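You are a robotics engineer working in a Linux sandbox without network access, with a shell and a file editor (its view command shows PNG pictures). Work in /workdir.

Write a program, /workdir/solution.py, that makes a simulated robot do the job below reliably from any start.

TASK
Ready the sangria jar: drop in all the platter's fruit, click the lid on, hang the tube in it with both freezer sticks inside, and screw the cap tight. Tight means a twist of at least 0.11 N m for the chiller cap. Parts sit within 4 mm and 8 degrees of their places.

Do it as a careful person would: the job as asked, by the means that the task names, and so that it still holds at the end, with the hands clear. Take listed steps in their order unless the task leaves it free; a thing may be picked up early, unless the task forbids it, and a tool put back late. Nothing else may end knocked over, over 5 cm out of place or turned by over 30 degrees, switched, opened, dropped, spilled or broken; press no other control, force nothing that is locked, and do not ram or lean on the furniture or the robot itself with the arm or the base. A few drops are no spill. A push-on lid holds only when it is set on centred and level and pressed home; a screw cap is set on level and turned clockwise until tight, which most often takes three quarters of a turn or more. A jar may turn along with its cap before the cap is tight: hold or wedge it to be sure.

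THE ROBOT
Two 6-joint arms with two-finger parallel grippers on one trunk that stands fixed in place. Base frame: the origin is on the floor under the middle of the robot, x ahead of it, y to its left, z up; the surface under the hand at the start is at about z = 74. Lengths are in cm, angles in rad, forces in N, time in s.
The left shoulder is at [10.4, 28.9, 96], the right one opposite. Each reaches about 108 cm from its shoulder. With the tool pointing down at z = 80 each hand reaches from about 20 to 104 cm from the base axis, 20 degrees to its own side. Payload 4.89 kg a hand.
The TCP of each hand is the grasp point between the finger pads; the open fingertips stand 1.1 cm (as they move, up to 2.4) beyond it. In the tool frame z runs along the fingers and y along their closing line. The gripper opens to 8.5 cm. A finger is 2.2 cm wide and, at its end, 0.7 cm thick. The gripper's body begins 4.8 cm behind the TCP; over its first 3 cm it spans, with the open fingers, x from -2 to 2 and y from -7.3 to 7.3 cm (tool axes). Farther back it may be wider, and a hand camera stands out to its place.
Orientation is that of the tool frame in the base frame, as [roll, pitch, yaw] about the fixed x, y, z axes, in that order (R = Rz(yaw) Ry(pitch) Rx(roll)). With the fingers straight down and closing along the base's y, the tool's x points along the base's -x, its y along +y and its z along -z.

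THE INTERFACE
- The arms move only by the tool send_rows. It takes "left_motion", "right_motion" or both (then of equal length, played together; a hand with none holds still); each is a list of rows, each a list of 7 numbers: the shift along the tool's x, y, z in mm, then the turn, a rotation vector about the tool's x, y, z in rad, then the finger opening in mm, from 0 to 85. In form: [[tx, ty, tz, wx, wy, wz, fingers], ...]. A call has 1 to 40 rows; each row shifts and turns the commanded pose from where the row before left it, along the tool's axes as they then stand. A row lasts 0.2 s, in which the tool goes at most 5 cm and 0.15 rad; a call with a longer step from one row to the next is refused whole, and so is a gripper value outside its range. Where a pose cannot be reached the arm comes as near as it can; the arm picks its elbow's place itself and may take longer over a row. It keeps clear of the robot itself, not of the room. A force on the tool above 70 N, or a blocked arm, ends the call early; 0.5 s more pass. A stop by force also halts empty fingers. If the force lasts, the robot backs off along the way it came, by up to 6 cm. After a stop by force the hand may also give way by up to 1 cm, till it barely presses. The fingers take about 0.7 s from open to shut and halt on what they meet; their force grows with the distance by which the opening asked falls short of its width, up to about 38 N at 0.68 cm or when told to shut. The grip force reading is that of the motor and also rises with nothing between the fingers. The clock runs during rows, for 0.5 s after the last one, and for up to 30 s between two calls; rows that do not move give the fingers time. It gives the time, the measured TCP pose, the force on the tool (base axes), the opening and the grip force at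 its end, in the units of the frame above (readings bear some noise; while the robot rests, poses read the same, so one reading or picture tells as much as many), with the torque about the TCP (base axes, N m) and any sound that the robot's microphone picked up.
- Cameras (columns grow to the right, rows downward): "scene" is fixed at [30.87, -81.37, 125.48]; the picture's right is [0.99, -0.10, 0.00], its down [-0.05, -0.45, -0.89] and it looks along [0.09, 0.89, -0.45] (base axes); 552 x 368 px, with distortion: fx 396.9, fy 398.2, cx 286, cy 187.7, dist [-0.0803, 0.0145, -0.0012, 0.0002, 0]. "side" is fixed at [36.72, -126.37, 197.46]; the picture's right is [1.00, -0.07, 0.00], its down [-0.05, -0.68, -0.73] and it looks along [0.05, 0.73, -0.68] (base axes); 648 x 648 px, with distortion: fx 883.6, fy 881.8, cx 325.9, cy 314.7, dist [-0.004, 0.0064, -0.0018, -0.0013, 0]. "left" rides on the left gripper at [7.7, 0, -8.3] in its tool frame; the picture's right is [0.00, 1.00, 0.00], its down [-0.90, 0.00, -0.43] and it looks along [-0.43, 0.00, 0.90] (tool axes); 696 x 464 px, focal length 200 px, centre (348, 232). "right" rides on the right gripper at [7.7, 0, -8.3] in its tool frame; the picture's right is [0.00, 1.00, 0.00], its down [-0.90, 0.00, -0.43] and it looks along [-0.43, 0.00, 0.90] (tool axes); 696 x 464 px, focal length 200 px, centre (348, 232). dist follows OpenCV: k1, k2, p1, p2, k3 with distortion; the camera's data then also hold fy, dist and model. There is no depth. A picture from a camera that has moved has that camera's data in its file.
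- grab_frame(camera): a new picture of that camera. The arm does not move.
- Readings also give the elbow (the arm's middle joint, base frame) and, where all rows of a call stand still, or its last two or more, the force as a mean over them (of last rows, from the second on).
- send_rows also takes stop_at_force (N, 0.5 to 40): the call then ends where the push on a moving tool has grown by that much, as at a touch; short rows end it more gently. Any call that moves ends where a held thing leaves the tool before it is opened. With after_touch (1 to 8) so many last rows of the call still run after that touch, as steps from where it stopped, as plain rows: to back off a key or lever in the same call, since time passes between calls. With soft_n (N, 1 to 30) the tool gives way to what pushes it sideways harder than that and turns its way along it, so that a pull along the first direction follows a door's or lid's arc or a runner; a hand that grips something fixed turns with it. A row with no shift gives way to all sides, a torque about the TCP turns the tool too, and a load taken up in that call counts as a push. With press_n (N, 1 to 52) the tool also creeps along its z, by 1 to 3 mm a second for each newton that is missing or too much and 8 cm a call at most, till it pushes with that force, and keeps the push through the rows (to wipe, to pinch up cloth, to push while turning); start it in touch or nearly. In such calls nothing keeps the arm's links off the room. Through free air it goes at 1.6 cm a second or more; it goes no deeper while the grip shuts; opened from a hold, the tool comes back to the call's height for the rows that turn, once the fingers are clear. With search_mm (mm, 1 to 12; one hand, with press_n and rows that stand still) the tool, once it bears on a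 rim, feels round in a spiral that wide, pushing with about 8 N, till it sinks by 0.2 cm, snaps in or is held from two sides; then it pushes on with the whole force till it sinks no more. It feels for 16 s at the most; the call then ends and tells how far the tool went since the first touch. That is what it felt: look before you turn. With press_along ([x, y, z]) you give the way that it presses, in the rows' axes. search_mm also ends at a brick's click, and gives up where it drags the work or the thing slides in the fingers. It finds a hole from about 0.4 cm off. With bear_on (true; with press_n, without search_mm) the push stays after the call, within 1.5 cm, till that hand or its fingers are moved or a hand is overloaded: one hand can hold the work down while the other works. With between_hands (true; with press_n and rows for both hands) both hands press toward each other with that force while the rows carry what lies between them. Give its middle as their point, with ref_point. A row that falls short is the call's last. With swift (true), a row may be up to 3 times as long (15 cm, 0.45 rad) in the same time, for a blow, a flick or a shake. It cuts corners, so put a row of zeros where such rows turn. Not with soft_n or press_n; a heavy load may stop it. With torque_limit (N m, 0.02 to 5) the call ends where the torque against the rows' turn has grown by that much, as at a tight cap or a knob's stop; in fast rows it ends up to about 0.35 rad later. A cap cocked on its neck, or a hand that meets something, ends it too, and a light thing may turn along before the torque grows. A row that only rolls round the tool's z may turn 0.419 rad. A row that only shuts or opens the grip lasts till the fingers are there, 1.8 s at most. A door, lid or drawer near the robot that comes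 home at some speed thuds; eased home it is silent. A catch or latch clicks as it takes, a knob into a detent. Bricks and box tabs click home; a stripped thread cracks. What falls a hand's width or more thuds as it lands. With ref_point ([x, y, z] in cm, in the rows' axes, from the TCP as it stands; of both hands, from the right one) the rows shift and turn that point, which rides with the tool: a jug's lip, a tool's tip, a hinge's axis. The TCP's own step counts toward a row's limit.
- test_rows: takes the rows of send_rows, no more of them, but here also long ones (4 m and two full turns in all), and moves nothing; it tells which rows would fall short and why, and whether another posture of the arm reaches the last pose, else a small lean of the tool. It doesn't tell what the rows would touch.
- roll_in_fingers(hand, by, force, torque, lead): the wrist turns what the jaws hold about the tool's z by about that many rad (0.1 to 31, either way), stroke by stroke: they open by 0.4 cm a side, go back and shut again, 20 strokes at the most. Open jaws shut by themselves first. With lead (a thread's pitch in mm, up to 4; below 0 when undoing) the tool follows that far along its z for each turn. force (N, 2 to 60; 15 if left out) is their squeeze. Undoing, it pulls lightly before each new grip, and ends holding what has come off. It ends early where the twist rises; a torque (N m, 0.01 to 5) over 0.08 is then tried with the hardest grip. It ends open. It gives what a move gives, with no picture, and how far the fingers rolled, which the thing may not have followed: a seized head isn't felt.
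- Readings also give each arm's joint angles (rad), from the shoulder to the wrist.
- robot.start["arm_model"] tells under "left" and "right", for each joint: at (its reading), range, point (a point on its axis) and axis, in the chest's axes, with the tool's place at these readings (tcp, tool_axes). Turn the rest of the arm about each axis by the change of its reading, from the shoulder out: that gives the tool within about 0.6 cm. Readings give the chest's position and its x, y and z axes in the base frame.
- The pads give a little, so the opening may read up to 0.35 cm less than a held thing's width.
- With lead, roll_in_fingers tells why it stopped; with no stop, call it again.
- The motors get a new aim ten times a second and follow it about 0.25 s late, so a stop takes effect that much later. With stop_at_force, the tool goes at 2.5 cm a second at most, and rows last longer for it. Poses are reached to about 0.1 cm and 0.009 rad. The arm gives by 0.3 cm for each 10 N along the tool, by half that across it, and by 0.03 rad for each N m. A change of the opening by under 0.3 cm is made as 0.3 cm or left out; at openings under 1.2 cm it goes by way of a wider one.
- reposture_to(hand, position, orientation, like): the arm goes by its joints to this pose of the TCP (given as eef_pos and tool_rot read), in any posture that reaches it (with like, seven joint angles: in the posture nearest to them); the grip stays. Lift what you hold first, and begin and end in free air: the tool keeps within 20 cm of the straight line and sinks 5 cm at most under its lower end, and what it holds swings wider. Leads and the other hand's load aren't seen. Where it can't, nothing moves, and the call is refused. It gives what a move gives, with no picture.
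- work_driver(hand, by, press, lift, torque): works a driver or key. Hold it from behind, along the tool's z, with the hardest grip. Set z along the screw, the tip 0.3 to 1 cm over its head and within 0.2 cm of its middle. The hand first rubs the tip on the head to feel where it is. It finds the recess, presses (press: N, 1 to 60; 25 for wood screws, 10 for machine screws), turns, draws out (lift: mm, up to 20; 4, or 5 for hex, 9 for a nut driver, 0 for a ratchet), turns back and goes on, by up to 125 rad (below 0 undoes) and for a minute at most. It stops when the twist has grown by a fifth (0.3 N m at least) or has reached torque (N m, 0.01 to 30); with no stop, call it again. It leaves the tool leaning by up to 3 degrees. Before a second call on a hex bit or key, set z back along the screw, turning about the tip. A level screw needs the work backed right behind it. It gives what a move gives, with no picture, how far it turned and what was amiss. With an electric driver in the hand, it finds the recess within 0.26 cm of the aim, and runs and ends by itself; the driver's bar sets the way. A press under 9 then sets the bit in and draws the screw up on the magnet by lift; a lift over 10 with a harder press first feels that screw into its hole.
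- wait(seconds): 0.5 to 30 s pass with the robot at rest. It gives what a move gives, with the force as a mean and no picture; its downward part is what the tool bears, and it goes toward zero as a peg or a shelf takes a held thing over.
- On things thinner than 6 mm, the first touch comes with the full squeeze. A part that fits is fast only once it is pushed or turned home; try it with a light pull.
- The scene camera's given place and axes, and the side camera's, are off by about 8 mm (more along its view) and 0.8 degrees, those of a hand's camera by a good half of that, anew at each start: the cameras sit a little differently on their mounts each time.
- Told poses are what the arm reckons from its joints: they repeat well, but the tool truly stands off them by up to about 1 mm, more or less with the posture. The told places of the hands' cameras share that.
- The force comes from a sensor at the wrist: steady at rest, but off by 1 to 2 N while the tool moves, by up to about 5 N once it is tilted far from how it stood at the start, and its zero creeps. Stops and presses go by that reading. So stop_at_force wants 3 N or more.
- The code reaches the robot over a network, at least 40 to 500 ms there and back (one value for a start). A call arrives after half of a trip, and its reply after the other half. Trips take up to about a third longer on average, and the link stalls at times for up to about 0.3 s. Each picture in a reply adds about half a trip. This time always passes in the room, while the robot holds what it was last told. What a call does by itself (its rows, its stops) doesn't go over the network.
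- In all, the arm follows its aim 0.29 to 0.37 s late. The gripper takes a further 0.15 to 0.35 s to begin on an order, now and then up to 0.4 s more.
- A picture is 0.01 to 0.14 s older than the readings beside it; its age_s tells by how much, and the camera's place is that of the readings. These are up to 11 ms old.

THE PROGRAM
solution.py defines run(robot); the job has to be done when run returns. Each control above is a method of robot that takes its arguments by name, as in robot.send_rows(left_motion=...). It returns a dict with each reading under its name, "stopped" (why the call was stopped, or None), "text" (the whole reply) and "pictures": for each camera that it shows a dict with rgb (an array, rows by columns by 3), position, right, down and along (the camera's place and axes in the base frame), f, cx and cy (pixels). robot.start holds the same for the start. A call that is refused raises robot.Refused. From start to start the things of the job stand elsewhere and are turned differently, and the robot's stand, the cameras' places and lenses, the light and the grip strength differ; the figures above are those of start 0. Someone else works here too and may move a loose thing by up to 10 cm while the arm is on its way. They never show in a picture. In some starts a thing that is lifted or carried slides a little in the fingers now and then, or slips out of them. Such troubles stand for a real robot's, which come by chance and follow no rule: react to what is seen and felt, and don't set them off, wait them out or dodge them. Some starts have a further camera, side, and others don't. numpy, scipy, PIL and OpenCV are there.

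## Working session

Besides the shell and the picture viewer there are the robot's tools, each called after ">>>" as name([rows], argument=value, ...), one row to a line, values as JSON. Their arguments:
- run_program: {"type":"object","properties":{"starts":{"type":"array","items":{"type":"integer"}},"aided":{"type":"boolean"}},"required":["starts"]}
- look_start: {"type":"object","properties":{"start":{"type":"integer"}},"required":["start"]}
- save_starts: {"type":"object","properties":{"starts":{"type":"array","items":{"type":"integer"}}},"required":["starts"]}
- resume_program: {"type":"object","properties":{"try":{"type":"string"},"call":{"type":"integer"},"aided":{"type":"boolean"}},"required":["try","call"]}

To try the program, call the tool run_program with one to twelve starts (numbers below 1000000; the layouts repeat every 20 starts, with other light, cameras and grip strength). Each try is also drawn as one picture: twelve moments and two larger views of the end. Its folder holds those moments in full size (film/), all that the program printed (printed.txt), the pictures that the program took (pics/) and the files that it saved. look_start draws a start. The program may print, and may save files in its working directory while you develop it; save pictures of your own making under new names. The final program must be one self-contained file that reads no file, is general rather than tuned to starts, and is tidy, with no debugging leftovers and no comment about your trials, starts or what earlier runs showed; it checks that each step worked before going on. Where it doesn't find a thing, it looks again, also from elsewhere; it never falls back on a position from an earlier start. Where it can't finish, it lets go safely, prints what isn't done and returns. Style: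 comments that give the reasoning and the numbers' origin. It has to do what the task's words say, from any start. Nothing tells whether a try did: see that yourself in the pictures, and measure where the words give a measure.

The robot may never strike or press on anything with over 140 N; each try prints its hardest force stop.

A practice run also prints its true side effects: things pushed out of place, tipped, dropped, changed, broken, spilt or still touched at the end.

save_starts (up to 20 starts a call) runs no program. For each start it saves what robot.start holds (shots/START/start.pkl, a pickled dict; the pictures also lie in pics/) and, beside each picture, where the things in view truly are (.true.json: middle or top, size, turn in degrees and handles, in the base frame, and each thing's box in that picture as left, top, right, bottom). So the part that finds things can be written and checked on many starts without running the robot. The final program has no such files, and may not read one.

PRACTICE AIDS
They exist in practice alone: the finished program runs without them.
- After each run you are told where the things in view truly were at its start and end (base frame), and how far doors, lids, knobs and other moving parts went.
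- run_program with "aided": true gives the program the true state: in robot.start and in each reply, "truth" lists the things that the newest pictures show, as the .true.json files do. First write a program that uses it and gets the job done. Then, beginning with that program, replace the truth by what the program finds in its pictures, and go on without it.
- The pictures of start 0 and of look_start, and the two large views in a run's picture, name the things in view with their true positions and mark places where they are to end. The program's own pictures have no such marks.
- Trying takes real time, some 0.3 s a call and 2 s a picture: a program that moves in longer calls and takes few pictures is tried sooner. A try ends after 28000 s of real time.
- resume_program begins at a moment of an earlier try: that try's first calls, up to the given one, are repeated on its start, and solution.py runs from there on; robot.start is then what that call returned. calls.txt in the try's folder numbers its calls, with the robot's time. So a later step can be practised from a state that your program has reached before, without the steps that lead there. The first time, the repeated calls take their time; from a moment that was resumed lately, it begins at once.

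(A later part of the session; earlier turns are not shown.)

>>> run_program(starts=[11], aided=true)

```text
start 11: the program ran to its end; ended at 68 s after 190 calls; force stops 0; side effects: none; picture: runs/030_start11/film.png
truly, at the start (base frame, cm): sangria jar middle [72.4, 0.4, 83.0], turned -113.0 degrees; orange chunk middle [57.7, 33.5, 75.7], turned -114.0 degrees; orange chunk middle [69.2, 23.9, 75.7], turned 128.0 degrees; orange chunk middle [72.8, 32.3, 75.7], turned -103.0 degrees; apple chunk middle [60.2, 28.0, 75.7], turned 104.0 degrees; apple chunk middle [64.1, 36.3, 75.7], turned 87.0 degrees; small strawberry middle [62.7, 21.3, 75.9], turned -144.0 degrees; small strawberry middle [66.6, 29.8, 75.9], turned -73.0 degrees; small strawberry middle [70.1, 39.3, 75.9], turned 65.0 degrees; chiller tube middle [52.5, -27.7, 79.3], turned -156.0 degrees; freezer stick middle [53.0, -19.1, 76.4], turned -2.0 degrees; freezer stick middle [85.0, -32.3, 76.4], turned 95.0 degrees; jar lid middle [55.4, -7.6, 75.6], turned 37.0 degrees; chiller cap middle [79.6, -17.3, 75.4], turned 104.0 degrees; spritzer glass middle [69.5, -52.5, 78.2], turned -90.0 degrees; spritzer glass middle [58.5, -52.5, 78.2], turned -90.0 degrees
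truly, at the end (base frame, cm): sangria jar middle [70.9, 6.6, 83.0], turned -113.0 degrees; orange chunk middle [57.7, 33.5, 75.7], turned -114.0 degrees; orange chunk middle [69.2, 23.9, 75.7], turned 128.0 degrees; orange chunk middle [72.8, 32.3, 75.7], turned -103.0 degrees; apple chunk middle [60.2, 28.0, 75.7], turned 104.0 degrees; apple chunk middle [64.1, 36.3, 75.7], turned 87.0 degrees; small strawberry middle [62.7, 21.3, 75.9], turned -144.0 degrees; small strawberry middle [66.6, 29.8, 75.9], turned -73.0 degrees; small strawberry middle [70.1, 39.3, 75.9], turned 65.0 degrees; chiller tube middle [52.5, -27.7, 79.3], turned -156.0 degrees; freezer stick middle [53.0, -19.1, 76.4], turned -2.0 degrees; freezer stick middle [85.0, -32.3, 76.4], turned 95.0 degrees; jar lid middle [55.4, -7.6, 75.6], turned 37.0 degrees; chiller cap middle [79.6, -17.3, 75.4], turned 104.0 degrees; leaflet middle [98.2, -1.7, 87.3], turned -86.0 degrees; spritzer glass middle [69.5, -52.5, 78.2], turned -90.0 degrees
27 0 ['###....##', '##......#']
32 12 ['##.......', '#........']
32 -14 ['#########', '####.###.']
40 18 ['####.....', '###......']
45 -20 ['#########', '#########']
55 0 ['#########', '#########']
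60 20 ['#########', '#######..']
72 0 ['#########', '#########']
72 -16 ['#########', '#########']
```

```bash
cd /workdir/dev; wc -l src/*.py; cat src/a_head.py src/c_arm.py
```

```text
  146 src/a_head.py
  370 src/b_vision.py
  163 src/c_arm.py
  597 src/d_job.py
   35 src/z_shim.py
 1311 total
"""Ready the sangria jar: fruit in, lid clicked on, tube hung, sticks in, cap screwed tight.

Everything is found with the two hand cameras. Apart from the fruit, all things are round and of
known size, so each is found by matching its outline. The cameras' mounts are off by more than the
fits allow (cap 1.5 mm, tube 2 mm), so each is first calibrated on the things themselves.
Every step is checked by touch and by sight, and is done again if the check fails.

Lengths are in cm and angles in rad, in the base frame; only finger openings and rows are in mm.
"""
from copy import copy
from dataclasses import dataclass, field
from functools import lru_cache
from itertools import combinations_with_replacement

import cv2
import numpy as np
from scipy.optimize import least_squares
from scipy.spatial.transform import Rotation

UP = np.array([0.0, 0.0, 1.0])
TABLE = 74.0
WORK_AREA = (20.0, 92.0, -52.0, 56.0)  # x and y limits of what the hands reach on the table


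class Trouble(Exception):
    """A step did not go as planned; looking again and repeating it may help."""


def turn(vector):
    return Rotation.from_rotvec(vector).as_matrix()


def unit(vector):
    return vector / np.linalg.norm(vector, axis=-1, keepdims=True)


def heading(angle):
    """Level unit vector(s) at the given angle(s) from the base's x."""
    return np.stack([np.cos(angle), np.sin(angle), 0 * angle], axis=-1)


def around(count):
    return heading(np.arange(count) * 2 * np.pi / count)


def at_height(point, z):
    return np.array([point[0], point[1], z])


def apart(a, b):
    """Distance as seen from above."""
    return np.linalg.norm(np.subtract(a, b)[..., :2], axis=-1)


def square(centre, half):
    return centre[0] - half, centre[0] + half, centre[1] - half, centre[1] + half


# ---------------------------------------------------------------------------------- the things

@dataclass(frozen=True)
class Kind:
    """A kind of thing. Sizes are those of the set's parts; heights count from its foot."""
    name: str
    rings: tuple     # (radius, height) of the circles whose common outline a camera matches
    channel: str     # the picture channel in which that outline stands out
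    contrast: float  # the step in that channel that counts as a clear edge
    radius: float    # radius and height of the whole thing
    height: float
    width: float = 0.0  # width where it is gripped
    grip: float = 0.0   # height of the TCP for that grip; the tips reach 2.1 to 2.4 below it
    seat: float = 0.0   # height of its foot over the table once it is in place


# Of the clear jar only the rim shows, and of the steel tube only the dark bore.
JAR = Kind("jar", ((4.54, 18.0),), "line", 0.10, 6.55, 18.0)
LID = Kind("lid", ((4.9, 0.8), (4.9, 1.2)), "green", 0.12, 4.9, 3.2, 4.3, 3.8, 17.2)
TUBE = Kind("tube", ((1.34, 10.5),), "dark", 0.45, 2.1, 10.6, 4.1, 11.3, 11.2)
STICK = Kind("freezer stick", ((1.0, 0.0), (1.18, 0.2), (1.18, 4.6), (1.0, 4.8)), "blue", 0.35,
             1.2, 4.8, 2.4, 5.6, 11.6)
CAP = Kind("cap", ((2.6, 0.0), (2.6, 2.9)), "white", 0.30, 2.65, 2.9, 5.15, 3.4, 19.25)
# Fruit lies on the platter's floor, 0.5 over the table; its grip height clears that floor.
FRUIT = Kind("fruit", (), "", 0.0, 1.7, 3.3, 2.6, 3.35)
PARTS = {LID: 1, TUBE: 1, STICK: 2, CAP: 1}
# The slim parts topple when they fall. Channel, contrast and radius of their shanks:
SHANKS = {TUBE: ("white", 0.25, 1.6), STICK: ("blue", 0.5, 1.2)}


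@dataclass(eq=False)
class Thing:
    kind: Kind
    foot: np.ndarray  # middle of the end that it normally stands on
    axis: np.ndarray = field(default_factory=UP.copy)  # from its foot to its head
    outline: np.ndarray = None  # of fruit: its edge as seen from above

    @property
    def lying(self):
        return self.axis[2] < 0.5

    @property
    def middle(self):
        return self.foot + self.axis * self.kind.height / 2

    @property
    def spine(self):
        return self.foot + np.linspace(0, self.kind.height, 5)[:, None] * self.axis

    def lean(self, yaw):
        """The angle by which its head leans toward a heading."""
        return np.arctan2(self.axis @ heading(yaw), self.axis[2])

    def clearance(self, points):
        """The least gap to points that come straight down to where they are."""
        if self.kind is JAR:
            # Belly, shoulder and neck with the lid's flange; then the lid's neck with the tube.
            z = points[:, 2] - TABLE
            radius = np.interp(z, [10.5, 15.0, 18.5, 18.6], [6.55, 4.9, 4.9, 2.7])
            return np.maximum(apart(points, self.foot) - radius, z - 22).min()
        spine, radius = self.spine, self.kind.radius
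        top = spine[:, 2].max() + radius * np.hypot(*self.axis[:2])
        return np.maximum(apart(points[:, None], spine).min(axis=1) - radius,
                          points[:, 2] - top).min()


@dataclass(eq=False)
class Leaflet:
    """The instructions that stand behind the things: in the way, and full of their likenesses."""
    middle: np.ndarray  # of its front edge on the table
    angle: float        # of the way it leans
    HALF_WIDTH = 21.0
    LEAN = 0.55         # backward, for each cm up

    def depth_and_side(self, points):
        offset = points[..., :2] - self.middle
        return (offset @ heading(self.angle)[:2],
                np.abs(offset @ heading(self.angle + np.pi / 2)[:2]) - self.HALF_WIDTH)

    def covers(self, points):
        depth, side = self.depth_and_side(points)
        return (depth > 0) & (side < 1 + depth / 2)  # its upper part hides more than its foot

    def clearance(self, points):
        depth, side = self.depth_and_side(points)
        return np.maximum(0.88 * (self.LEAN * (points[:, 2] - TABLE) - depth), side).min()


# -------------------------------------------------------------------------------------- motion

TRAVEL = 102.0   # TCP height at which the fingers and short parts pass over the finished jar
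SURVEY = 111.0   # TCP height for looking over the table; a held tube passes the jar, too
TOUCH = 5.0      # N; well over the wrist sensor's noise in motion
WRIST = 2.9      # the wrist rolls 3.05 to either side of the arm's plane


def attitude(yaw, pitch=0.0):
    """Tool axes: at 0, 0 the fingers point down and the camera is on the robot's side.

    Pitch lifts the fingers toward the heading, away from the camera; they always close level.
    """
    return turn(UP * yaw) @ turn([0, -pitch, 0]) @ np.diag([-1.0, 1.0, -1.0])


class Arm:
    def __init__(self, robot, side):
        self.robot, self.side = robot, side
        self.sign = 1 if side == "left" else -1
        joints = np.array(robot.start["arm_model"][side]["point"])
        self.base = joints[0] + robot.start["chest position"]
        self.offset = apart(joints[0], joints[1])  # of the arm's plane from its first axis
        self.mount, self.tint = np.zeros(6), np.ones(3, np.float32)
        self.opening, self.yaw = 85.0, 0.0
        self.held = None  # the thing in the fingers, in tool axes
        self.read(robot.start)

    def read(self, reply):
        self.reply = reply
        self.position = np.array(reply[self.side + "_eef_pos"], float)
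        self.rotation = Rotation.from_euler("xyz", reply[self.side + "_tool_rot"]).as_matrix()
        self.width = reply[self.side + "_width"]
        self.squeeze = reply[self.side + "_finger_force"]
        self.push = reply[self.side + "_wrist_force"][2]  # upward, on the tool
        self.twist = reply[self.side + "_moment"][2]      # on the tool, against a clockwise turn
        yaw = np.arctan2(-self.rotation[0, 1], self.rotation[1, 1])
        plane = self.plane(self.position)
        self.yaw = plane + (yaw - plane + np.pi) % (2 * np.pi) - np.pi
        self.pitch = np.arctan2(self.rotation[:, 2] @ heading(self.yaw), -self.rotation[2, 2])

    def plane(self, point):
        """Heading of the arm's plane with the TCP over this point: the wrist's middle yaw."""
        x, y = point[:2] - self.base[:2]
        return np.arctan2(y, x) + self.sign * np.arcsin(self.offset / max(np.hypot(x, y), 20))

    def rows(self, target, yaw, pitch, step=4.0, swing=0.13):
        count = int(np.ceil(max(np.linalg.norm(target - self.position) / step, 1,
                                np.hypot(yaw - self.yaw, pitch - self.pitch) / swing)))
        shift = (target - self.position) / count * 10
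        rows, before = [], self.rotation
        for done in np.arange(1, count + 1) / count:
            after = attitude(self.yaw + done * (yaw - self.yaw),
                             self.pitch + done * (pitch - self.pitch))
            rows.append([*(before.T @ shift), *Rotation.from_matrix(before.T @ after).as_rotvec()])
            before = after
        return rows

    def motion(self, rows):
        return {self.side + "_motion": [[*map(float, row), float(self.opening)] for row in rows]}

    def reaches(self, path):
        """Whether the arm can go straight to each (TCP, yaw, pitch) in turn."""
        ghost, rows = copy(self), []
        for tcp, yaw, pitch in path:
            rows += ghost.rows(tcp, yaw, pitch, step=10.0, swing=0.4)
            ghost.position, ghost.yaw, ghost.pitch = tcp, yaw, pitch
            ghost.rotation = attitude(yaw, pitch)
        return "fall short" not in self.robot.test_rows(**self.motion(rows))["text"]

    def send(self, rows, **options):
        """Play rows (without the opening); gives why they were stopped, or None."""
        for i in range(0, len(rows), 40):
            self.read(self.robot.send_rows(**self.motion(rows[i:i + 40]), **options))
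            if self.reply["stopped"]:
                break
        if self.held and self.width < 1.0:
            self.held = None
            raise Trouble("it slipped out of the fingers")
        return self.reply["stopped"]

    def move(self, target, yaw=None, pitch=None, within=0.5):
        """Go straight to a pose through free air, correcting until it is reached."""
        yaw = self.yaw if yaw is None else yaw
        pitch = self.pitch if pitch is None else pitch
        for _ in range(3):
            stopped = self.send(self.rows(target, yaw, pitch))
            if stopped:
                raise Trouble(stopped)
            error = np.linalg.norm(target - self.position)
            if error < within:
                break
        if error > 0.5 or abs(yaw - self.yaw) + abs(pitch - self.pitch) > 0.05:
            raise Trouble(f"the {self.side} hand does not reach {target.round(1)}")

    def rise(self, z=TRAVEL):
        if self.position[2] < z - 0.5:
            self.move(at_height(self.position, z))

    def travel(self, target, yaw=0.0, pitch=0.0):
        """Go up, then across."""
        self.rise(min(target[2], SURVEY))
        self.move(target, yaw, pitch)

    def lower(self, target, step=1.0):
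        """Go slowly toward a point and stop at a touch; tells whether something was touched."""
        return bool(self.send(self.rows(target, self.yaw, self.pitch, step), stop_at_force=TOUCH))

    def grip(self, opening):
        self.opening = min(opening, 85.0)
        self.send([np.zeros(6)])

    def release(self, margin=15.0):
        self.held = None
        self.grip(max(self.opening, self.width * 10 + margin))

    def settle(self):
        self.read(self.robot.wait(seconds=0.5))

    def look(self):
        self.settle()  # or the picture would not match the readings
        picture = self.robot.grab_frame(camera=self.side)["pictures"][self.side]
        return View(picture, self.position, self.rotation, self.mount, self.tint)

    def hold(self, thing):
        self.held = Thing(thing.kind, self.rotation.T @ (thing.foot - self.position),
                          self.rotation.T @ thing.axis)

    def load(self):
        """The held thing in the base frame."""
        return Thing(self.held.kind, self.position + self.rotation @ self.held.foot,
                     self.rotation @ self.held.axis)

    def body(self, tcp, yaw, pitch):
        """Points on the hand and the wrist's underside, if the tool stood like that."""
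        rotation = attitude(yaw, pitch)
        # By the arm's model, the wrist's links are 24.2, 10 and 12.7 long and at right angles.
        first = tcp - 24.2 * rotation[:, 2]
        side = heading(self.plane(first) + np.pi / 2)
        second = first + 10.0 * unit(np.cross(side, rotation[:, 2]))
        corners = [tcp - 18 * rotation[:, 2], first, second, second + 12.7 * self.sign * side]
        wrist = np.linspace(corners[:-1], corners[1:], 4).reshape(-1, 1, 3)
        wrist = wrist + 4.5 * unit(np.r_[around(8), around(8) - UP, [-UP]])
        return np.r_[tcp + hand_points(self.opening / 10) @ rotation.T, wrist.reshape(-1, 3)]


@lru_cache
def hand_points(opening):
    """Points on the hand in the tool frame, about 1 cm apart, for a finger opening in cm."""
    half = opening / 2
    # The fingers ride on 5.7 cm links, so their tips advance as they close.
    tip = np.sqrt(5.71 ** 2 - (half - 0.49) ** 2) - 3.25
    # Cross-sections (z, x from, x to, y to either side): fingers, links, body, camera and flange.
    sections = [(tip, -1.1, 1.1, half + 0.8), (tip - 1.0, -1.1, 1.1, half + 1.3),
                (tip - 3.6, -1.1, 1.1, half + 1.4), (tip - 4.5, -1.9, 1.9, half + 3.2),
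                (-5.2, -1.9, 1.9, max(half + 3.2, 6.2)), (-7.3, -1.9, 1.9, max(half + 3.2, 6.9)),
                (-8.5, -5.5, 9.9, 2.2), (-12.0, -5.5, 9.9, 2.2), (-10.5, -3.5, 3.5, 3.5),
                (-15.0, -3.8, 3.8, 3.8)]
    return np.array([(x, y, z) for z, x0, x1, side in sections
                     for x in np.linspace(x0, x1, int(x1 - x0) + 1)
                     for y in np.linspace(-side, side, int(2 * side) + 1)])
```

```bash
cd /workdir/dev; sed -n 1,420p src/d_job.py
```

```text
# ------------------------------------------------------------------------------------- the job

# The least score of all views together at which a thing counts as found.
FOUND = {JAR: 0.55, LID: 0.65, TUBE: 0.72, STICK: 0.65, CAP: 0.65, FRUIT: 0.6}
# TCP x, y and yaw from which the left hand sees its half of the table; the right one mirrors it.
LOOKOUTS = ((44, 32, 0.0), (66, 28, 0.0), (68, 2, 0.0), (55, 12, -0.9), (44, 0, 0.0))
TWIST = 0.2  # N m for the cap: the task's 0.11 with a margin, yet too little to spin the pressed jar


class Job:
    def __init__(self, robot):
        self.left, self.right = Arm(robot, "left"), Arm(robot, "right")
        self.arm = None     # the arm at work; the other one is parked
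        self.jar = self.leaflet = self.platter = None
        self.wanted = {**PARTS, FRUIT: 0}  # how many of each kind are still to go in
        self.loose = []     # those of them that have been found
        self.source = None  # where the held thing stood
        self.searches = 0
        self.fresh = True   # nothing has been touched since the last search
        self.foreign = []   # fruit-like things that are not the platter's
        self.phantoms = []  # things that were not there on a closer look
        self.tried = []     # the poses chosen in this step
        self.spots = None   # places at and between the parts: these are known to be on the table

    # Looking

    def use(self, arm):
        if arm is not self.arm:
            self.park(self.other(arm))
            self.arm = arm

    def other(self, arm):
        return self.left if arm is self.right else self.right

    @staticmethod
    def park(arm):
        arm.rise()
        arm.move(np.array([36.0, 38.0 * arm.sign, 112.0]), 0.0, 0.0)

    def sweep(self, arm):
        """Pictures of the arm's half of the table, from other points of view in each search."""
        shift = (-3.0, 0.0, 3.0)[self.searches % 3]
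        self.use(arm)
        views = []
        for x, y, yaw in LOOKOUTS:
            arm.travel(np.array([x - shift, (y + shift) * arm.sign, SURVEY]),
                       (yaw + shift / 20) * arm.sign)
            views.append(arm.look())
        return views

    def find(self, views, kind, count, z=TABLE, window=WORK_AREA, may_lie=False):
        """The likeliest things of a kind. Places where a closer look showed none count less."""
        found = search(views, kind, z, window, count + 3, leaflet=self.leaflet)
        if may_lie and kind in SHANKS:
            found += search_lying(views, kind, window, count + 3, self.leaflet)
        found = [(score - 0.15 * sum(other.kind is kind and apart(other.middle, thing.middle) < 3
                                     for other in self.phantoms), thing) for score, thing in found]
        note('find', kind.name, *[(s, t.middle) for s, t in found if s > .45]) #dev
        things = []
        for score, thing in sorted(found, key=lambda pair: -pair[0]):
            if score > FOUND[kind] and all(apart(thing.middle, t.middle) > 2.1 for t in things):
                things.append(thing)
        return things[:count]

    def find_parts(self, views, may_lie=False):
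        return [part for kind in PARTS if self.wanted[kind]
                for part in self.find(views, kind, self.wanted[kind], may_lie=may_lie)]

    def find_fruit(self, views, window=WORK_AREA):
        """Fruit outside the jar, but for what was never the platter's."""
        return [piece for piece in self.find(views, FRUIT, 24, window=window)
                if apart(piece.foot, self.jar.foot) > JAR.radius
                and all(apart(piece.foot, other.foot) > 5 for other in self.foreign)]

    def calibrate_at_jar(self, arm, views, parts):
        """Close views from all round, of the high rim and the low parts, fix the mount."""
        self.use(arm)
        close = []
        for roll in (-1.9, -0.6, 0.6, 1.9):
            arm.travel(at_height(self.jar.foot, TRAVEL - 2), arm.plane(self.jar.foot) + roll)
            close.append(arm.look())
        marks = [self.jar] + parts
        if (calibrate(views + close, marks, arm.mount) < 16
                or sum(bool(locate(view, self.jar)) for view in close) < 3):
            raise Trouble(f"the {arm.side} camera could not be calibrated")
        # The table is grey: its colour round the things is the camera's colour cast.
        spots = np.concatenate([thing.foot + 6 * around(24) for thing in marks])
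        tint = np.median(np.concatenate([view.sample(view.rgb, spots)[view.shows(spots)]
                                         for view in views]), axis=0)
        arm.tint[:] = tint / tint.mean()

    def survey(self):
        self.searches += 1
        halves = {arm: self.sweep(arm) for arm in (self.left, self.right)}
        views = halves[self.left] + halves[self.right]
        for arm, own in halves.items():  # a first correction, which the jar's thin rim needs
            calibrate(own, self.find_parts(own), arm.mount)
        jar = self.find(views, JAR, 1)
        if not jar:
            raise Trouble("the jar is not to be seen")
        self.jar = jar[0]
        self.leaflet = find_leaflet(views, self.jar.foot[0] + JAR.radius)
        parts = self.find_parts(views)
        for arm in (self.right, self.left):
            self.calibrate_at_jar(arm, halves[arm], parts)
        self.loose = self.find_parts(views)
        self.spots = np.array([(a.foot + b.foot) / 2 for a, b in
                               combinations_with_replacement([self.jar] + self.loose, 2)])
        # The platter is where most fruit-like things lie together.
        fruit = self.find_fruit(views)
        if not fruit:
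            raise Trouble("no fruit is to be seen")
        group = max(([b for b in fruit if apart(a.foot, b.foot) < 25] for a in fruit), key=len)
        self.foreign = [piece for piece in fruit if piece not in group]
        self.platter = np.mean([piece.foot for piece in group], axis=0)
        self.loose += self.fruit_on_platter()
        self.wanted[FRUIT] = len(self.of_kind(FRUIT))

    def look_round(self, place, z):
        """Three pictures from about straight above a place, or as near as the arm reaches."""
        arm, views = self.arm, []
        for offset in ([1, 0, 0], [7, -4, 0], [7, 5, 0]):
            reach = place + offset - arm.base
            arm.travel(at_height(arm.base + reach * min(1, 78 / apart(reach, 0)), z))
            views.append(arm.look())
        return views

    def fruit_on_platter(self):
        """Seen from straight above, the platter does not mirror the window."""
        self.use(self.left)
        return self.find_fruit(self.look_round(self.platter, TRAVEL + 3), square(self.platter, 18))

    def of_kind(self, kind):
        return [thing for thing in self.loose if thing.kind is kind]

    def take_stock(self):
        """Search the table anew, from other points of view, for all that is still to go in."""
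        self.searches += 1
        self.inspect_jar()
        on_platter = self.fruit_on_platter() if self.wanted[FRUIT] else []
        views = []
        for arm in (self.arm, self.other(self.arm)):
            views += self.sweep(arm)
            self.loose = self.find_parts(views, may_lie=True) + on_platter
            if len(on_platter) < self.wanted[FRUIT]:
                self.loose += [piece for piece in self.find_fruit(views)
                               if all(apart(piece.foot, p.foot) > 4 for p in on_platter)]
            # Glare can look like a lying part, so for one of those the whole table is searched.
            if all(sum(not thing.lying for thing in self.of_kind(kind)) >= count
                   for kind, count in self.wanted.items()):
                break
        self.fresh = True

    def seat(self, kind):
        return Thing(kind, at_height(self.jar.foot, TABLE + kind.seat))

    def jar_tops(self):
        """What may show of the jar's mouth: the lid or, until that is on, the rim."""
        return [self.seat(LID)] + [self.jar] * self.wanted[LID]

    def locate_jar(self, view, **options):
        for top in self.jar_tops():
            found = locate(view, top, **options)
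            if found:
                return Thing(JAR, at_height(found.foot, TABLE))
        return None

    def inspect_jar(self, z=TRAVEL):
        """Look straight down on the jar, following it if it was moved; gives the picture."""
        arm = self.arm
        for attempt in range(4):
            # Heading across the arm, the TCP can stand beside the jar without reaching farther.
            yaw = arm.plane(self.jar.foot) + 1.2 * arm.sign
            arm.travel(at_height(self.jar.foot + 7 * heading(yaw), z), yaw)
            view = arm.look()
            found = self.locate_jar(view)
            if found:
                self.jar = found
                return view
            views = self.look_round(self.jar.foot, SURVEY) + (self.sweep(arm) if attempt else [])
            for top in self.jar_tops():
                for found in self.find(views, top.kind, 1, top.foot[2]):
                    self.jar = Thing(JAR, at_height(found.foot, TABLE))
        raise Trouble("the jar is not to be seen")

    def jar_below(self):
        """Whether the jar is still where it was, seen past the fingers."""
        found = self.locate_jar(self.arm.look(), rows=CLOSE_ROWS, least=0.35)
        return bool(found) and apart(found.foot, self.jar.foot) < 0.35

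    def on_jar(self, kind):
        """The next part of this kind, if it is seen in its place."""
        view, part = self.inspect_jar(), self.seat(kind)
        if kind is not STICK:
            return locate(view, part, 1.0)
        # The lower stick only shows as a blue sheen on the bore; the upper one fills it.
        mouth = self.seat(TUBE).foot + UP * TUBE.height
        spots = mouth + around(16) * (1.05 if self.wanted[STICK] == 2 else 0.3)
        red, _, blue = np.median(view.sample(view.rgb, spots), axis=0) / view.tint
        note('bore', self.wanted[STICK], red, blue) #dev
        return part if blue > 1.5 * red + (0.05 if self.wanted[STICK] == 2 else 0.4) else None

    def follow(self, view, thing, span, **options):
        found = locate(view, thing, span, **options)
        if not found:
            self.phantoms.append(thing)
            raise Trouble(f"the {thing.kind.name} is not where it was")
        return found

    # Picking up and carrying

    def choose_arm(self, thing):
        """The arm with the shorter reach to thing and jar; the one at work keeps a close case."""
        return min((self.left, self.right),
                   key=lambda arm: max(apart(thing.foot, arm.base), apart(self.jar.foot, arm.base))
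                   - (8 if arm is self.arm else 0))

    def obstacles(self, thing):
        """What the hand has to keep clear of at a thing; none of it is as high as the jar's top."""
        if thing.foot[2] > TABLE + JAR.height / 2:
            return []
        others = [self.jar, self.leaflet] + self.loose + self.foreign
        return [other for other in others if other and other is not thing]

    def risk(self, tcp, yaw, pitch, obstacles):
        """A cost for a pose: none with 1.5 cm to spare all round, and endless if it would touch."""
        points = self.arm.body(tcp, yaw, pitch)
        gap = min([other.clearance(points) for other in obstacles] + [1.5])
        # The things of the next job, low glasses among them, may begin 6 cm right of this one's.
        low = points[points[:, 2] < TABLE + 12]
        trespass = np.max(self.spots[:, 1].min() - 5 - low[:, 1], initial=0)
        return 1.5 - gap + 0.3 * trespass + 0.1 * abs(yaw) if gap > 0.2 else np.inf

    def choose(self, options, purpose):
        """Of (cost, pose, poses that must follow) the best pose that the arm reaches."""
        def rank(option):  # a pose that has been tried before did not work out
            tcp, yaw, pitch = option[1]
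            return option[0] + 2 * sum(apart(tcp, t) < 3 and abs(yaw - y) + abs(pitch - p) < 0.35
                                       for t, y, p in self.tried)

        for cost, *poses in sorted(options, key=rank):
            if cost < np.inf and self.arm.reaches([
                    (at_height(tcp, z), yaw, pitch) for tcp, yaw, pitch in poses
                    for z in (self.arm.position[2], tcp[2])]):
                note('chosen', purpose, cost, poses[0]) #dev
                self.tried.append(poses[0])
                return poses[0]
        raise Trouble(f"there is no room to {purpose}")

    def plan_grip(self, thing):
        """TCP, yaw and pitch for taking a thing.

        It is best taken with the hand leaning by half as much as it does: straight down if it
        stands, and by 45 degrees toward its head if it lies, so that the hand can stand it up.
        """
        kind, plane = thing.kind, self.arm.plane(thing.foot)
        yaws = plane + np.arange(-WRIST, WRIST + 0.01, 0.1)
        point = thing.foot + UP * kind.grip
        if thing.lying:
            yaws = np.arctan2(thing.axis[1], thing.axis[0]) + np.pi * np.arange(-2, 3)
            yaws = yaws[np.abs(yaws - plane) < WRIST]
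            point = at_height(thing.middle, TABLE + 2.7)
        elif kind is FRUIT and apart(thing.foot, self.platter) > 15:
            point -= 0.5 * UP  # it is off the platter
        options, obstacles = [], self.obstacles(thing)
        for yaw in yaws:
            for pitch in (0.0, 0.4, -0.4, 0.8, -0.8):
                # Leaning fingers hold it with their ends, whose corners need 0.25 more height.
                tcp = point - 1.5 * np.sin(pitch) * heading(yaw) + 0.25 * UP * bool(pitch)
                cost = self.risk(tcp, yaw, pitch, obstacles)
                ideal = -thing.lean(yaw) / 2
                if kind is STICK:  # either end may be its head
                    ideal = np.copysign(ideal, pitch)
                if abs(pitch - ideal) > 0.1:
                    cost += 3 + abs(pitch)
                if kind is FRUIT:  # a chunk sits best across its least width
                    cost += np.ptp(thing.outline @ heading(yaw + np.pi / 2)[:2])
                options.append((cost, (tcp, yaw, pitch)))
        return self.choose(options, f"grip the {kind.name}")

    def look_over(self, thing):
        """Find a thing again from above, and see that its neighbours have not moved."""
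        self.arm.travel(at_height(thing.middle + [4, 0, 0], TRAVEL))
        view = self.arm.look()
        found = self.follow(view, thing, 2.0, may_lie=True)
        thing.foot, thing.axis, thing.outline = found.foot, found.axis, found.outline
        for other in [self.jar] + self.loose:
            if (not self.fresh and other is not thing and apart(other.foot, thing.foot) < 16
                    and view.shows(other.spine[-1], margin=40)):
                if not (self.locate_jar(view) if other is self.jar
                        else locate(view, other, 2.0, may_lie=True)):
                    raise Trouble(f"the {other.kind.name} is not where it was")
        self.fresh = False

    def take(self, thing):
        """Close the fingers on a thing; tells whether it stands straight under the hand."""
        kind = thing.kind
        self.use(self.choose_arm(thing))
        arm = self.arm
        self.look_over(thing)
        width = 2 * SHANKS[kind][2] if thing.lying else kind.width
        arm.opening = 10 * width + 18
        tcp, yaw, pitch = self.plan_grip(thing)
        straight = not (pitch or thing.lying)
        if kind is STICK and thing.lean(yaw) * pitch > 0:
            thing.foot, thing.axis = thing.spine[-1], -thing.axis
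        arm.move(at_height(tcp, TRAVEL - 2), yaw, pitch)
        if straight:
            # Look again just over it: this is sharper, and it may have been moved meanwhile.
            if arm.lower(tcp + 6 * UP):
                raise Trouble(f"the hand met something over the {kind.name}")
            found = self.follow(arm.look(), thing, 1.0, rows=CLOSE_ROWS)
            if kind is not FRUIT:
                thing.foot, tcp = found.foot, at_height(found.foot, tcp[2])
        if arm.lower(tcp):
            if arm.position[2] > tcp[2] + 1.0:  # more than the platter's floor or rim accounts for
                raise Trouble(f"the hand met something at the {kind.name}")
            arm.move(arm.position + 0.3 * UP)
        if kind is FRUIT:
            gripped = self.grip_gently()
        else:
            if straight:
                thing.foot = self.follow(arm.look(), thing, 0.8, rows=CLOSE_ROWS).foot
            arm.grip(0)
            gripped = abs(arm.width - width) < 0.45
        if not gripped:
            self.phantoms.append(thing)
            raise Trouble(f"the fingers missed the {kind.name}")
        arm.hold(thing)
        arm.held.foot[1] = arm.held.axis[1] = 0.0  # the fingers centre it
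        self.loose.remove(thing)
        self.source = arm.position, arm.yaw, arm.pitch
        return straight

    def set_aside(self):
        """Put the held part down where there is room, upright if the hand can lean that far."""
        arm, kind = self.arm, self.arm.held.kind
        lean, obstacles = arm.load().lean(arm.yaw), self.obstacles(arm.load())
        upright = abs(arm.pitch + lean) < 0.9
        pitch = arm.pitch + lean * upright
        arm.rise(self.carry_height())
        options = []
        for spot in self.spots[apart(self.spots, self.platter) > 19]:  # its corners reach 17
            middle = spot + UP * (kind.height / 2 if upright else kind.radius)
            space = min(other.clearance(spot[None]) for other in obstacles)
            if space < 2 + (kind.radius if upright else kind.height / 2):
                continue
            for yaw in arm.plane(spot) + np.arange(-2.5, 2.6, 0.25):
                tcp = middle - attitude(yaw, pitch) @ arm.held.middle
                # If it stays lying, the next grip has to be the one that stands it up.
                poses = [(tcp, yaw, pitch)] + ([] if upright else [(tcp, yaw, -lean / 2)])
                cost = sum(self.risk(*pose, obstacles) for pose in poses) - 0.5 * min(space, 10)
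                options.append((cost + 0.05 * apart(spot, arm.position), *poses))
        tcp, yaw, pitch = self.choose(options, f"put the {kind.name} down")
        arm.move(at_height(tcp, arm.position[2]), yaw, pitch)
        if arm.lower(tcp + 1.5 * UP) or not arm.lower(tcp - 1.5 * UP, step=0.3):
            raise Trouble(f"the {kind.name} did not meet the table as expected")
        part = Thing(kind, at_height(arm.load().foot, TABLE)) if upright else arm.load()
        note('set aside', kind.name, arm.load().foot, arm.load().axis, arm.push) #dev
        arm.release()
        arm.rise()
        self.loose.append(part)
        return part

    def pick(self, part):
        """Take a part straight from above. One that lies or is hemmed in is first set free."""
        for _ in range(4):
            if self.take(part):
                return
            part = self.set_aside()
        raise Trouble(f"the {part.kind.name} can't be stood up")

    def grip_gently(self):
        """Close in one go to 24 mm: about 12 N on a berry (28 mm), which bursts near 20 N.

        Asking for more is not gentler: jaws that halt about 1.5 mm short hunt, with 30 N.
        """
        arm = self.arm
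        for opening in (24, 20):
            arm.grip(opening)
            arm.settle()  # the motor's force also shows while the fingers move
            if arm.squeeze > 1.5:
                return True
        return False

    def carry_height(self):
        return max(TRAVEL, TABLE + 23.5 + self.arm.held.kind.grip)

    def aim(self, z):
        """Bring the held part upright over the middle of the jar, its foot at height z."""
        arm = self.arm
        view = self.inspect_jar(self.carry_height())
        # It may have slid along the pads or swung between them.
        x, y, along = arm.rotation.T
        still = np.zeros(3)
        load, share = fit(view, arm.load(), [[*0.3 * x, *still], [*0.3 * y, *still],
                                             [*0.3 * along, *still], [*still, *0.03 * y]],
                          reaches=(8, 5, 3, 2, 2))
        note('in hand', load.kind.name, share, arm.rotation.T @ (load.foot - arm.position) - arm.held.foot, np.degrees(arm.rotation.T @ load.axis - arm.held.axis)) #dev
        if share < 0.4:
            raise Trouble(f"the {load.kind.name} sits badly in the fingers")
        arm.hold(load)
        pitch = arm.pitch + load.lean(arm.yaw)
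        tcp = at_height(self.jar.foot, z) - attitude(arm.yaw, pitch) @ arm.held.foot
        arm.move(at_height(tcp, arm.position[2]), pitch=pitch)
        arm.move(tcp, pitch=pitch, within=0.03)

    def insert(self, start, end, allowed):
        """Lower the held part into the jar, its foot from start toward end (over the table).

        It is in if it gets below allowed; else it has met a rim, and is aimed anew.
        """
        arm = self.arm
        kind = arm.held.kind
        for _ in range(4):
            self.aim(TABLE + start)
            if kind is LID or self.jar_below():  # the lid hides the jar
                touched = arm.lower(arm.position + UP * (end - start), step=0.4)
                height = arm.load().foot[2] - TABLE
                note('insert', kind.name, touched, height, arm.reply[arm.side + '_wrist_force']) #dev
```

```bash
cd /workdir/dev; sed -n 421,1000p src/d_job.py; cat src/z_shim.py build.py x_twist.py ed.py
```

```text
                if height < allowed and (touched or kind is STICK):
                    return
            arm.rise(self.carry_height())
        raise Trouble(f"the {kind.name} does not go in")

    # The steps

    def drop_in(self, piece):
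        self.take(piece)
        arm, number = self.arm, self.wanted[FRUIT]
        for _ in range(3):
            self.inspect_jar()
            # Each piece falls a little off the middle, so no tower grows up to the tube's end.
            yaw = arm.yaw - arm.sign * 0.8 * (number % 4)
            spot = self.jar.foot + 1.2 * (-1) ** (number + number // 4) * heading(yaw)
            arm.move(at_height(spot, TABLE + JAR.height + 5.5), yaw)
            # The fingertips dip 2 cm into the mouth, so nothing can bounce off the rim.
            if not arm.lower(at_height(spot, TABLE + JAR.height + 0.4)) and self.jar_below():
                if arm.squeeze < 0.5:
                    arm.held = None
                    raise Trouble("the fruit slipped out of the fingers")
                arm.release(8)
                self.wanted[FRUIT] = max(number - 1, 0)
                return
        raise Trouble("the jar's mouth was missed")

    def fill(self):
        while self.of_kind(FRUIT):
            self.drop_in(min(self.of_kind(FRUIT), key=lambda p: apart(p.foot, self.jar.foot)))
        left = self.fruit_on_platter()
        if left:
            self.wanted[FRUIT] = max(self.wanted[FRUIT], len(left))
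            raise Trouble("fruit is left on the platter")
        if self.wanted[FRUIT]:
            # A lost piece that no search of the table turns up has likely fallen into the jar.
            if self.searches < 3:
                raise Trouble("a piece of fruit is unaccounted for")
            print("a piece of fruit that slipped is nowhere on the table; going on")
            self.wanted[FRUIT] = 0

    def put_lid(self):
        """Press the lid home, and try it with a light pull."""
        arm = self.arm
        on_mouth = arm.load().foot[2] > TABLE + JAR.height / 2
        for force in (35, 45, 52):  # such fits take up to 30 N
            if not on_mouth:
                self.insert(LID.seat + 2.2, LID.seat - 0.5, LID.seat + 0.8)
            arm.send([np.zeros(6)] * 8, press_n=force)
            note('lid press', arm.reply.get('heard'), arm.load().foot[2]) #dev
            # The arm gives by 0.4 mm for each newton: take that back, and 2 mm more as the pull.
            arm.send([[0, 0, -0.1 * arm.push, 0, 0, 0]] * 4)
            arm.send([[0, 0, -2 - 0.4 * arm.push, 0, 0, 0]])
            arm.settle()
            note('lid pull', arm.push, arm.load().foot[2]) #dev
            on_mouth, low = arm.push < -2.5, arm.load().foot[2] < TABLE + LID.seat + 0.3
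            arm.send([[0, 0, 2, 0, 0, 0]])
            if on_mouth and low:
                return
        if on_mouth:
            arm.release(12)  # to lift it would lift the jar
        raise Trouble("the lid did not click home")

    def install(self, kind):
        """Fetch each part of a kind, put it in its place and see that it is there."""
        while self.wanted[kind]:
            if not self.of_kind(kind):
                # It may have slipped right into place. A lid or cap that did is set on anew.
                part = self.on_jar(kind)
                if not part:
                    raise Trouble(f"the {kind.name} is not to be seen")
                if kind in (TUBE, STICK):
                    self.wanted[kind] -= 1
                    continue
                self.loose.append(part)
            self.pick(min(self.of_kind(kind), key=lambda part: apart(part.foot, self.arm.base)))
            if kind is LID:
                self.put_lid()
            elif kind is TUBE:  # its foot starts 0.8 over the lid's neck
                self.insert(21.2, TUBE.seat - 0.6, TUBE.seat + 0.4)
            elif kind is STICK:  # half of it goes into the tube, whose top is at 21.8
                self.insert(22.6, 19.2, 19.6)
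            else:
                self.insert(22.6, CAP.seat - 0.3, CAP.seat + 1.4)
            self.arm.release(12)
            if not self.on_jar(kind):
                raise Trouble(f"the {kind.name} is not in its place")
            self.wanted[kind] -= 1

    def stroke(self, way):
        """Turn the cap by 4 rad, clockwise if way is 1; tells whether it stopped the turn.

        Pressing on it keeps the jar from turning along.
        """
        arm = self.arm
        place = at_height(self.jar.foot, arm.position[2])
        arm.grip(10 * CAP.width + 15)
        arm.move(place, arm.plane(place) + 2.0 * way, within=0.05)
        arm.grip(0)
        if abs(arm.width - CAP.width) > 0.45:
            raise Trouble("the fingers missed the cap")
        stopped = arm.send([[0, 0, 0, 0, 0, 0.1 * way]] * 40, press_n=10,
                           torque_limit=TWIST if way > 0 else 3 * TWIST)
        note('stroke', way, stopped, arm.position, arm.yaw - arm.plane(self.jar.foot), arm.twist, arm.push) #dev
        return bool(stopped)

    def screw_cap(self):
        arm = self.arm
        arm.opening = 10 * CAP.width + 15
        self.inspect_jar()
        arm.move(at_height(self.jar.foot, TRAVEL), arm.plane(self.jar.foot) + 2.0)
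        if not self.jar_below() or arm.lower(self.seat(CAP).foot + UP * (CAP.grip + 0.6)):
            raise Trouble("the fingers missed the cap")
        turned = 0.0
        for _ in range(9):
            stopped = self.stroke(1)
            turned += arm.plane(self.jar.foot) + 2.0 - arm.yaw
            if stopped and turned > np.pi:
                break
            if stopped:  # within half a turn, it is cocked rather than tight: turn it back
                self.stroke(-1)
                turned = 0.0
        else:
            raise Trouble("the cap does not run down its thread")
        # The stop springs back, so the twist is built up again in small steps and read at rest.
        for _ in range(12):
            arm.send([[0, 0, 0, 0, 0, 0.015]] + [np.zeros(6)] * 3, press_n=15)
            if arm.twist > TWIST:
                break
        twist = arm.twist
        note('twist', twist, arm.position, arm.push) #dev
        arm.release()
        view = self.inspect_jar()
        if twist <= TWIST or not locate(view, self.seat(CAP), 0.5):
            raise Trouble("the cap is not tight")

    # When a step fails

    def let_go(self):
        """Put back what is held, open the fingers and lift the hand clear."""
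        arm = self.arm
        if arm.held:
            place, yaw, pitch = self.source
            arm.travel(at_height(place, self.carry_height()), yaw, pitch)
            arm.lower(place - UP)
        arm.release()
        arm.rise()

    def persist(self, step, *arguments):
        """Try a step until it works, looking again after each failure; tells whether it did."""
        self.searches, self.tried = 0, []
        for attempt in range(8):
            try:
                if attempt and self.arm:
                    self.let_go()
                    if self.platter is not None:
                        self.take_stock()
                step(*arguments)
                return True
            except (Trouble, self.left.robot.Refused) as trouble:
                print("trying again:", trouble)
        return False


def run(robot):
    job = Job(robot)
    steps = [("finding the things", job.survey), ("the fruit", job.fill),
             ("the lid", job.install, LID), ("the tube", job.install, TUBE),
             ("the freezer sticks", job.install, STICK), ("setting the cap on", job.install, CAP),
             ("tightening the cap", job.screw_cap)]
    while steps and job.persist(*steps[0][1:]):
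        steps.pop(0)
    try:
        job.let_go()
        job.park(job.arm)
    except (Trouble, robot.Refused) as trouble:
        print("the hand could not be parked:", trouble)
    print("not done: " + ", ".join(step[0] for step in steps) if steps else "the jar is ready")


import pickle, traceback, sys
np.set_printoptions(precision=2, suppress=True, linewidth=200)
_log = open('log.txt', 'w'); _t = [0]
def _f(x):
    if isinstance(x, (float, np.floating)): return '%.2f' % x
    if isinstance(x, tuple): return '(' + ' '.join(map(_f, x)) + ')'
    return str(x)
def note(*a): print('%.0f' % _t[0], *map(_f, a), file=_log, flush=True)
class Spy:
    def __init__(s, r): s.r = r; s.start = r.start; s.Refused = r.Refused; s.last = r.start; s.n = 0; s.calls = 0
    def __getattr__(s, name):
        def call(**k):
            r = getattr(s.r, name)(**k); s.calls += 1
            who = [f.name for f in traceback.extract_stack()[-6:-1] if f.name not in ('send', 'call', '<genexpr>')]
            if name == 'grab_frame':
                r2 = dict(r); r2['state'] = {a: b for a, b in s.last.items() if a.startswith(('left', 'right'))}
                pickle.dump(r2, open(f'snap_{s.n:03d}_{who[-2]}.pkl', 'wb')); note('  > pic', s.n, who[-2]); s.n += 1
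            elif name == 'test_rows': note('  > test', r['text'])
            else:
                s.last = r; _t[0] = r['time']
                if name != 'wait':
                    h = 'left' if 'left_motion' in k or k.get('hand') == 'left' else 'right'
                    note('  > #%d' % s.calls, '.'.join(who[-3:]), h[0], r[h + '_eef_pos'], np.round(r[h + '_tool_rot'], 3).tolist(), 'w', r[h + '_width'], r[h + '_finger_force'], 'F', r[h + '_wrist_force'], 'M', r[h + '_moment'][2], r.get('heard') or '', ('STOP ' + r['stopped']) if r['stopped'] else '')
            return r
        return call
_run = run
_print = print
def print(*a, **k):
    if 'file' not in k: note('PRINT', *a)
    _print(*a, **k)
def run(robot):
    try: _run(Spy(robot))
    except Exception: note('EXC', traceback.format_exc()); _print(traceback.format_exc()[-700:])
import sys,glob,re
mode=sys.argv[1] if len(sys.argv)>1 else 'dev'
s=''.join(open(f).read() for f in sorted(glob.glob('/workdir/dev/src/[a-y]_*.py')))
if mode=='final': s=''.join(l for l in s.splitlines(True) if not l.rstrip().endswith('#dev'))
else: s+=open('/workdir/dev/src/z_shim.py').read()
for extra in sys.argv[2:]: s+='\n'+open(extra).read()
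open('/workdir/solution.py','w').write(s); compile(s,'s','exec')
open('/workdir/dev/sol.py','w').write(''.join(open(f).read() for f in sorted(glob.glob('/workdir/dev/src/[a-y]_*.py')))+'\ndef note(*a): pass\n')
print(mode,len(s.splitlines()),'lines')
def _run(robot):
    def yaws():
        T = robot.grab_frame(camera='scene')['truth']
        return {t['name'].split()[-1]: t['yaw'] for t in T if t['name'].split()[-1] in ('jar', 'lid', 'tube', 'cap')}
    side = 'right' if robot.start['right_finger_force'] > 5 else 'left'
    def go(rows, **k):
        r = robot.send_rows(**{side + '_motion': [[*map(float, x), 0.] for x in rows]}, **k)
        return r[side + '_moment'][2], r[side + '_wrist_force'][2], round(np.degrees(r[side + '_tool_rot'][2]), 1), bool(r['stopped']), r.get('heard')
    Z = [0] * 6
    print(yaws())
    print('stroke', go([[0, 0, 0, 0, 0, 0.1]] * 40, press_n=10, torque_limit=0.2), yaws())
    for p in (15, 25, 35):
        go([Z] * 6, press_n=p)
        print(p, [go([[0, 0, 0, 0, 0, 0.03]] + [Z] * 3, press_n=p)[:2] for _ in range(7)], go([Z] * 3, press_n=p), yaws())
def sub(f,a,b,n=1):
    f='/workdir/dev/src/'+f; s=open(f).read(); assert s.count(a)>=1,(f,a); assert n is None or s.count(a)==n,(s.count(a),a); open(f,'w').write(s.replace(a,b))
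def cut(f,a,b,new):
    f='/workdir/dev/src/'+f; s=open(f).read(); i=s.index(a); j=s.index(b,i) if b else len(s); open(f,'w').write(s[:i]+new+s[j:])
```

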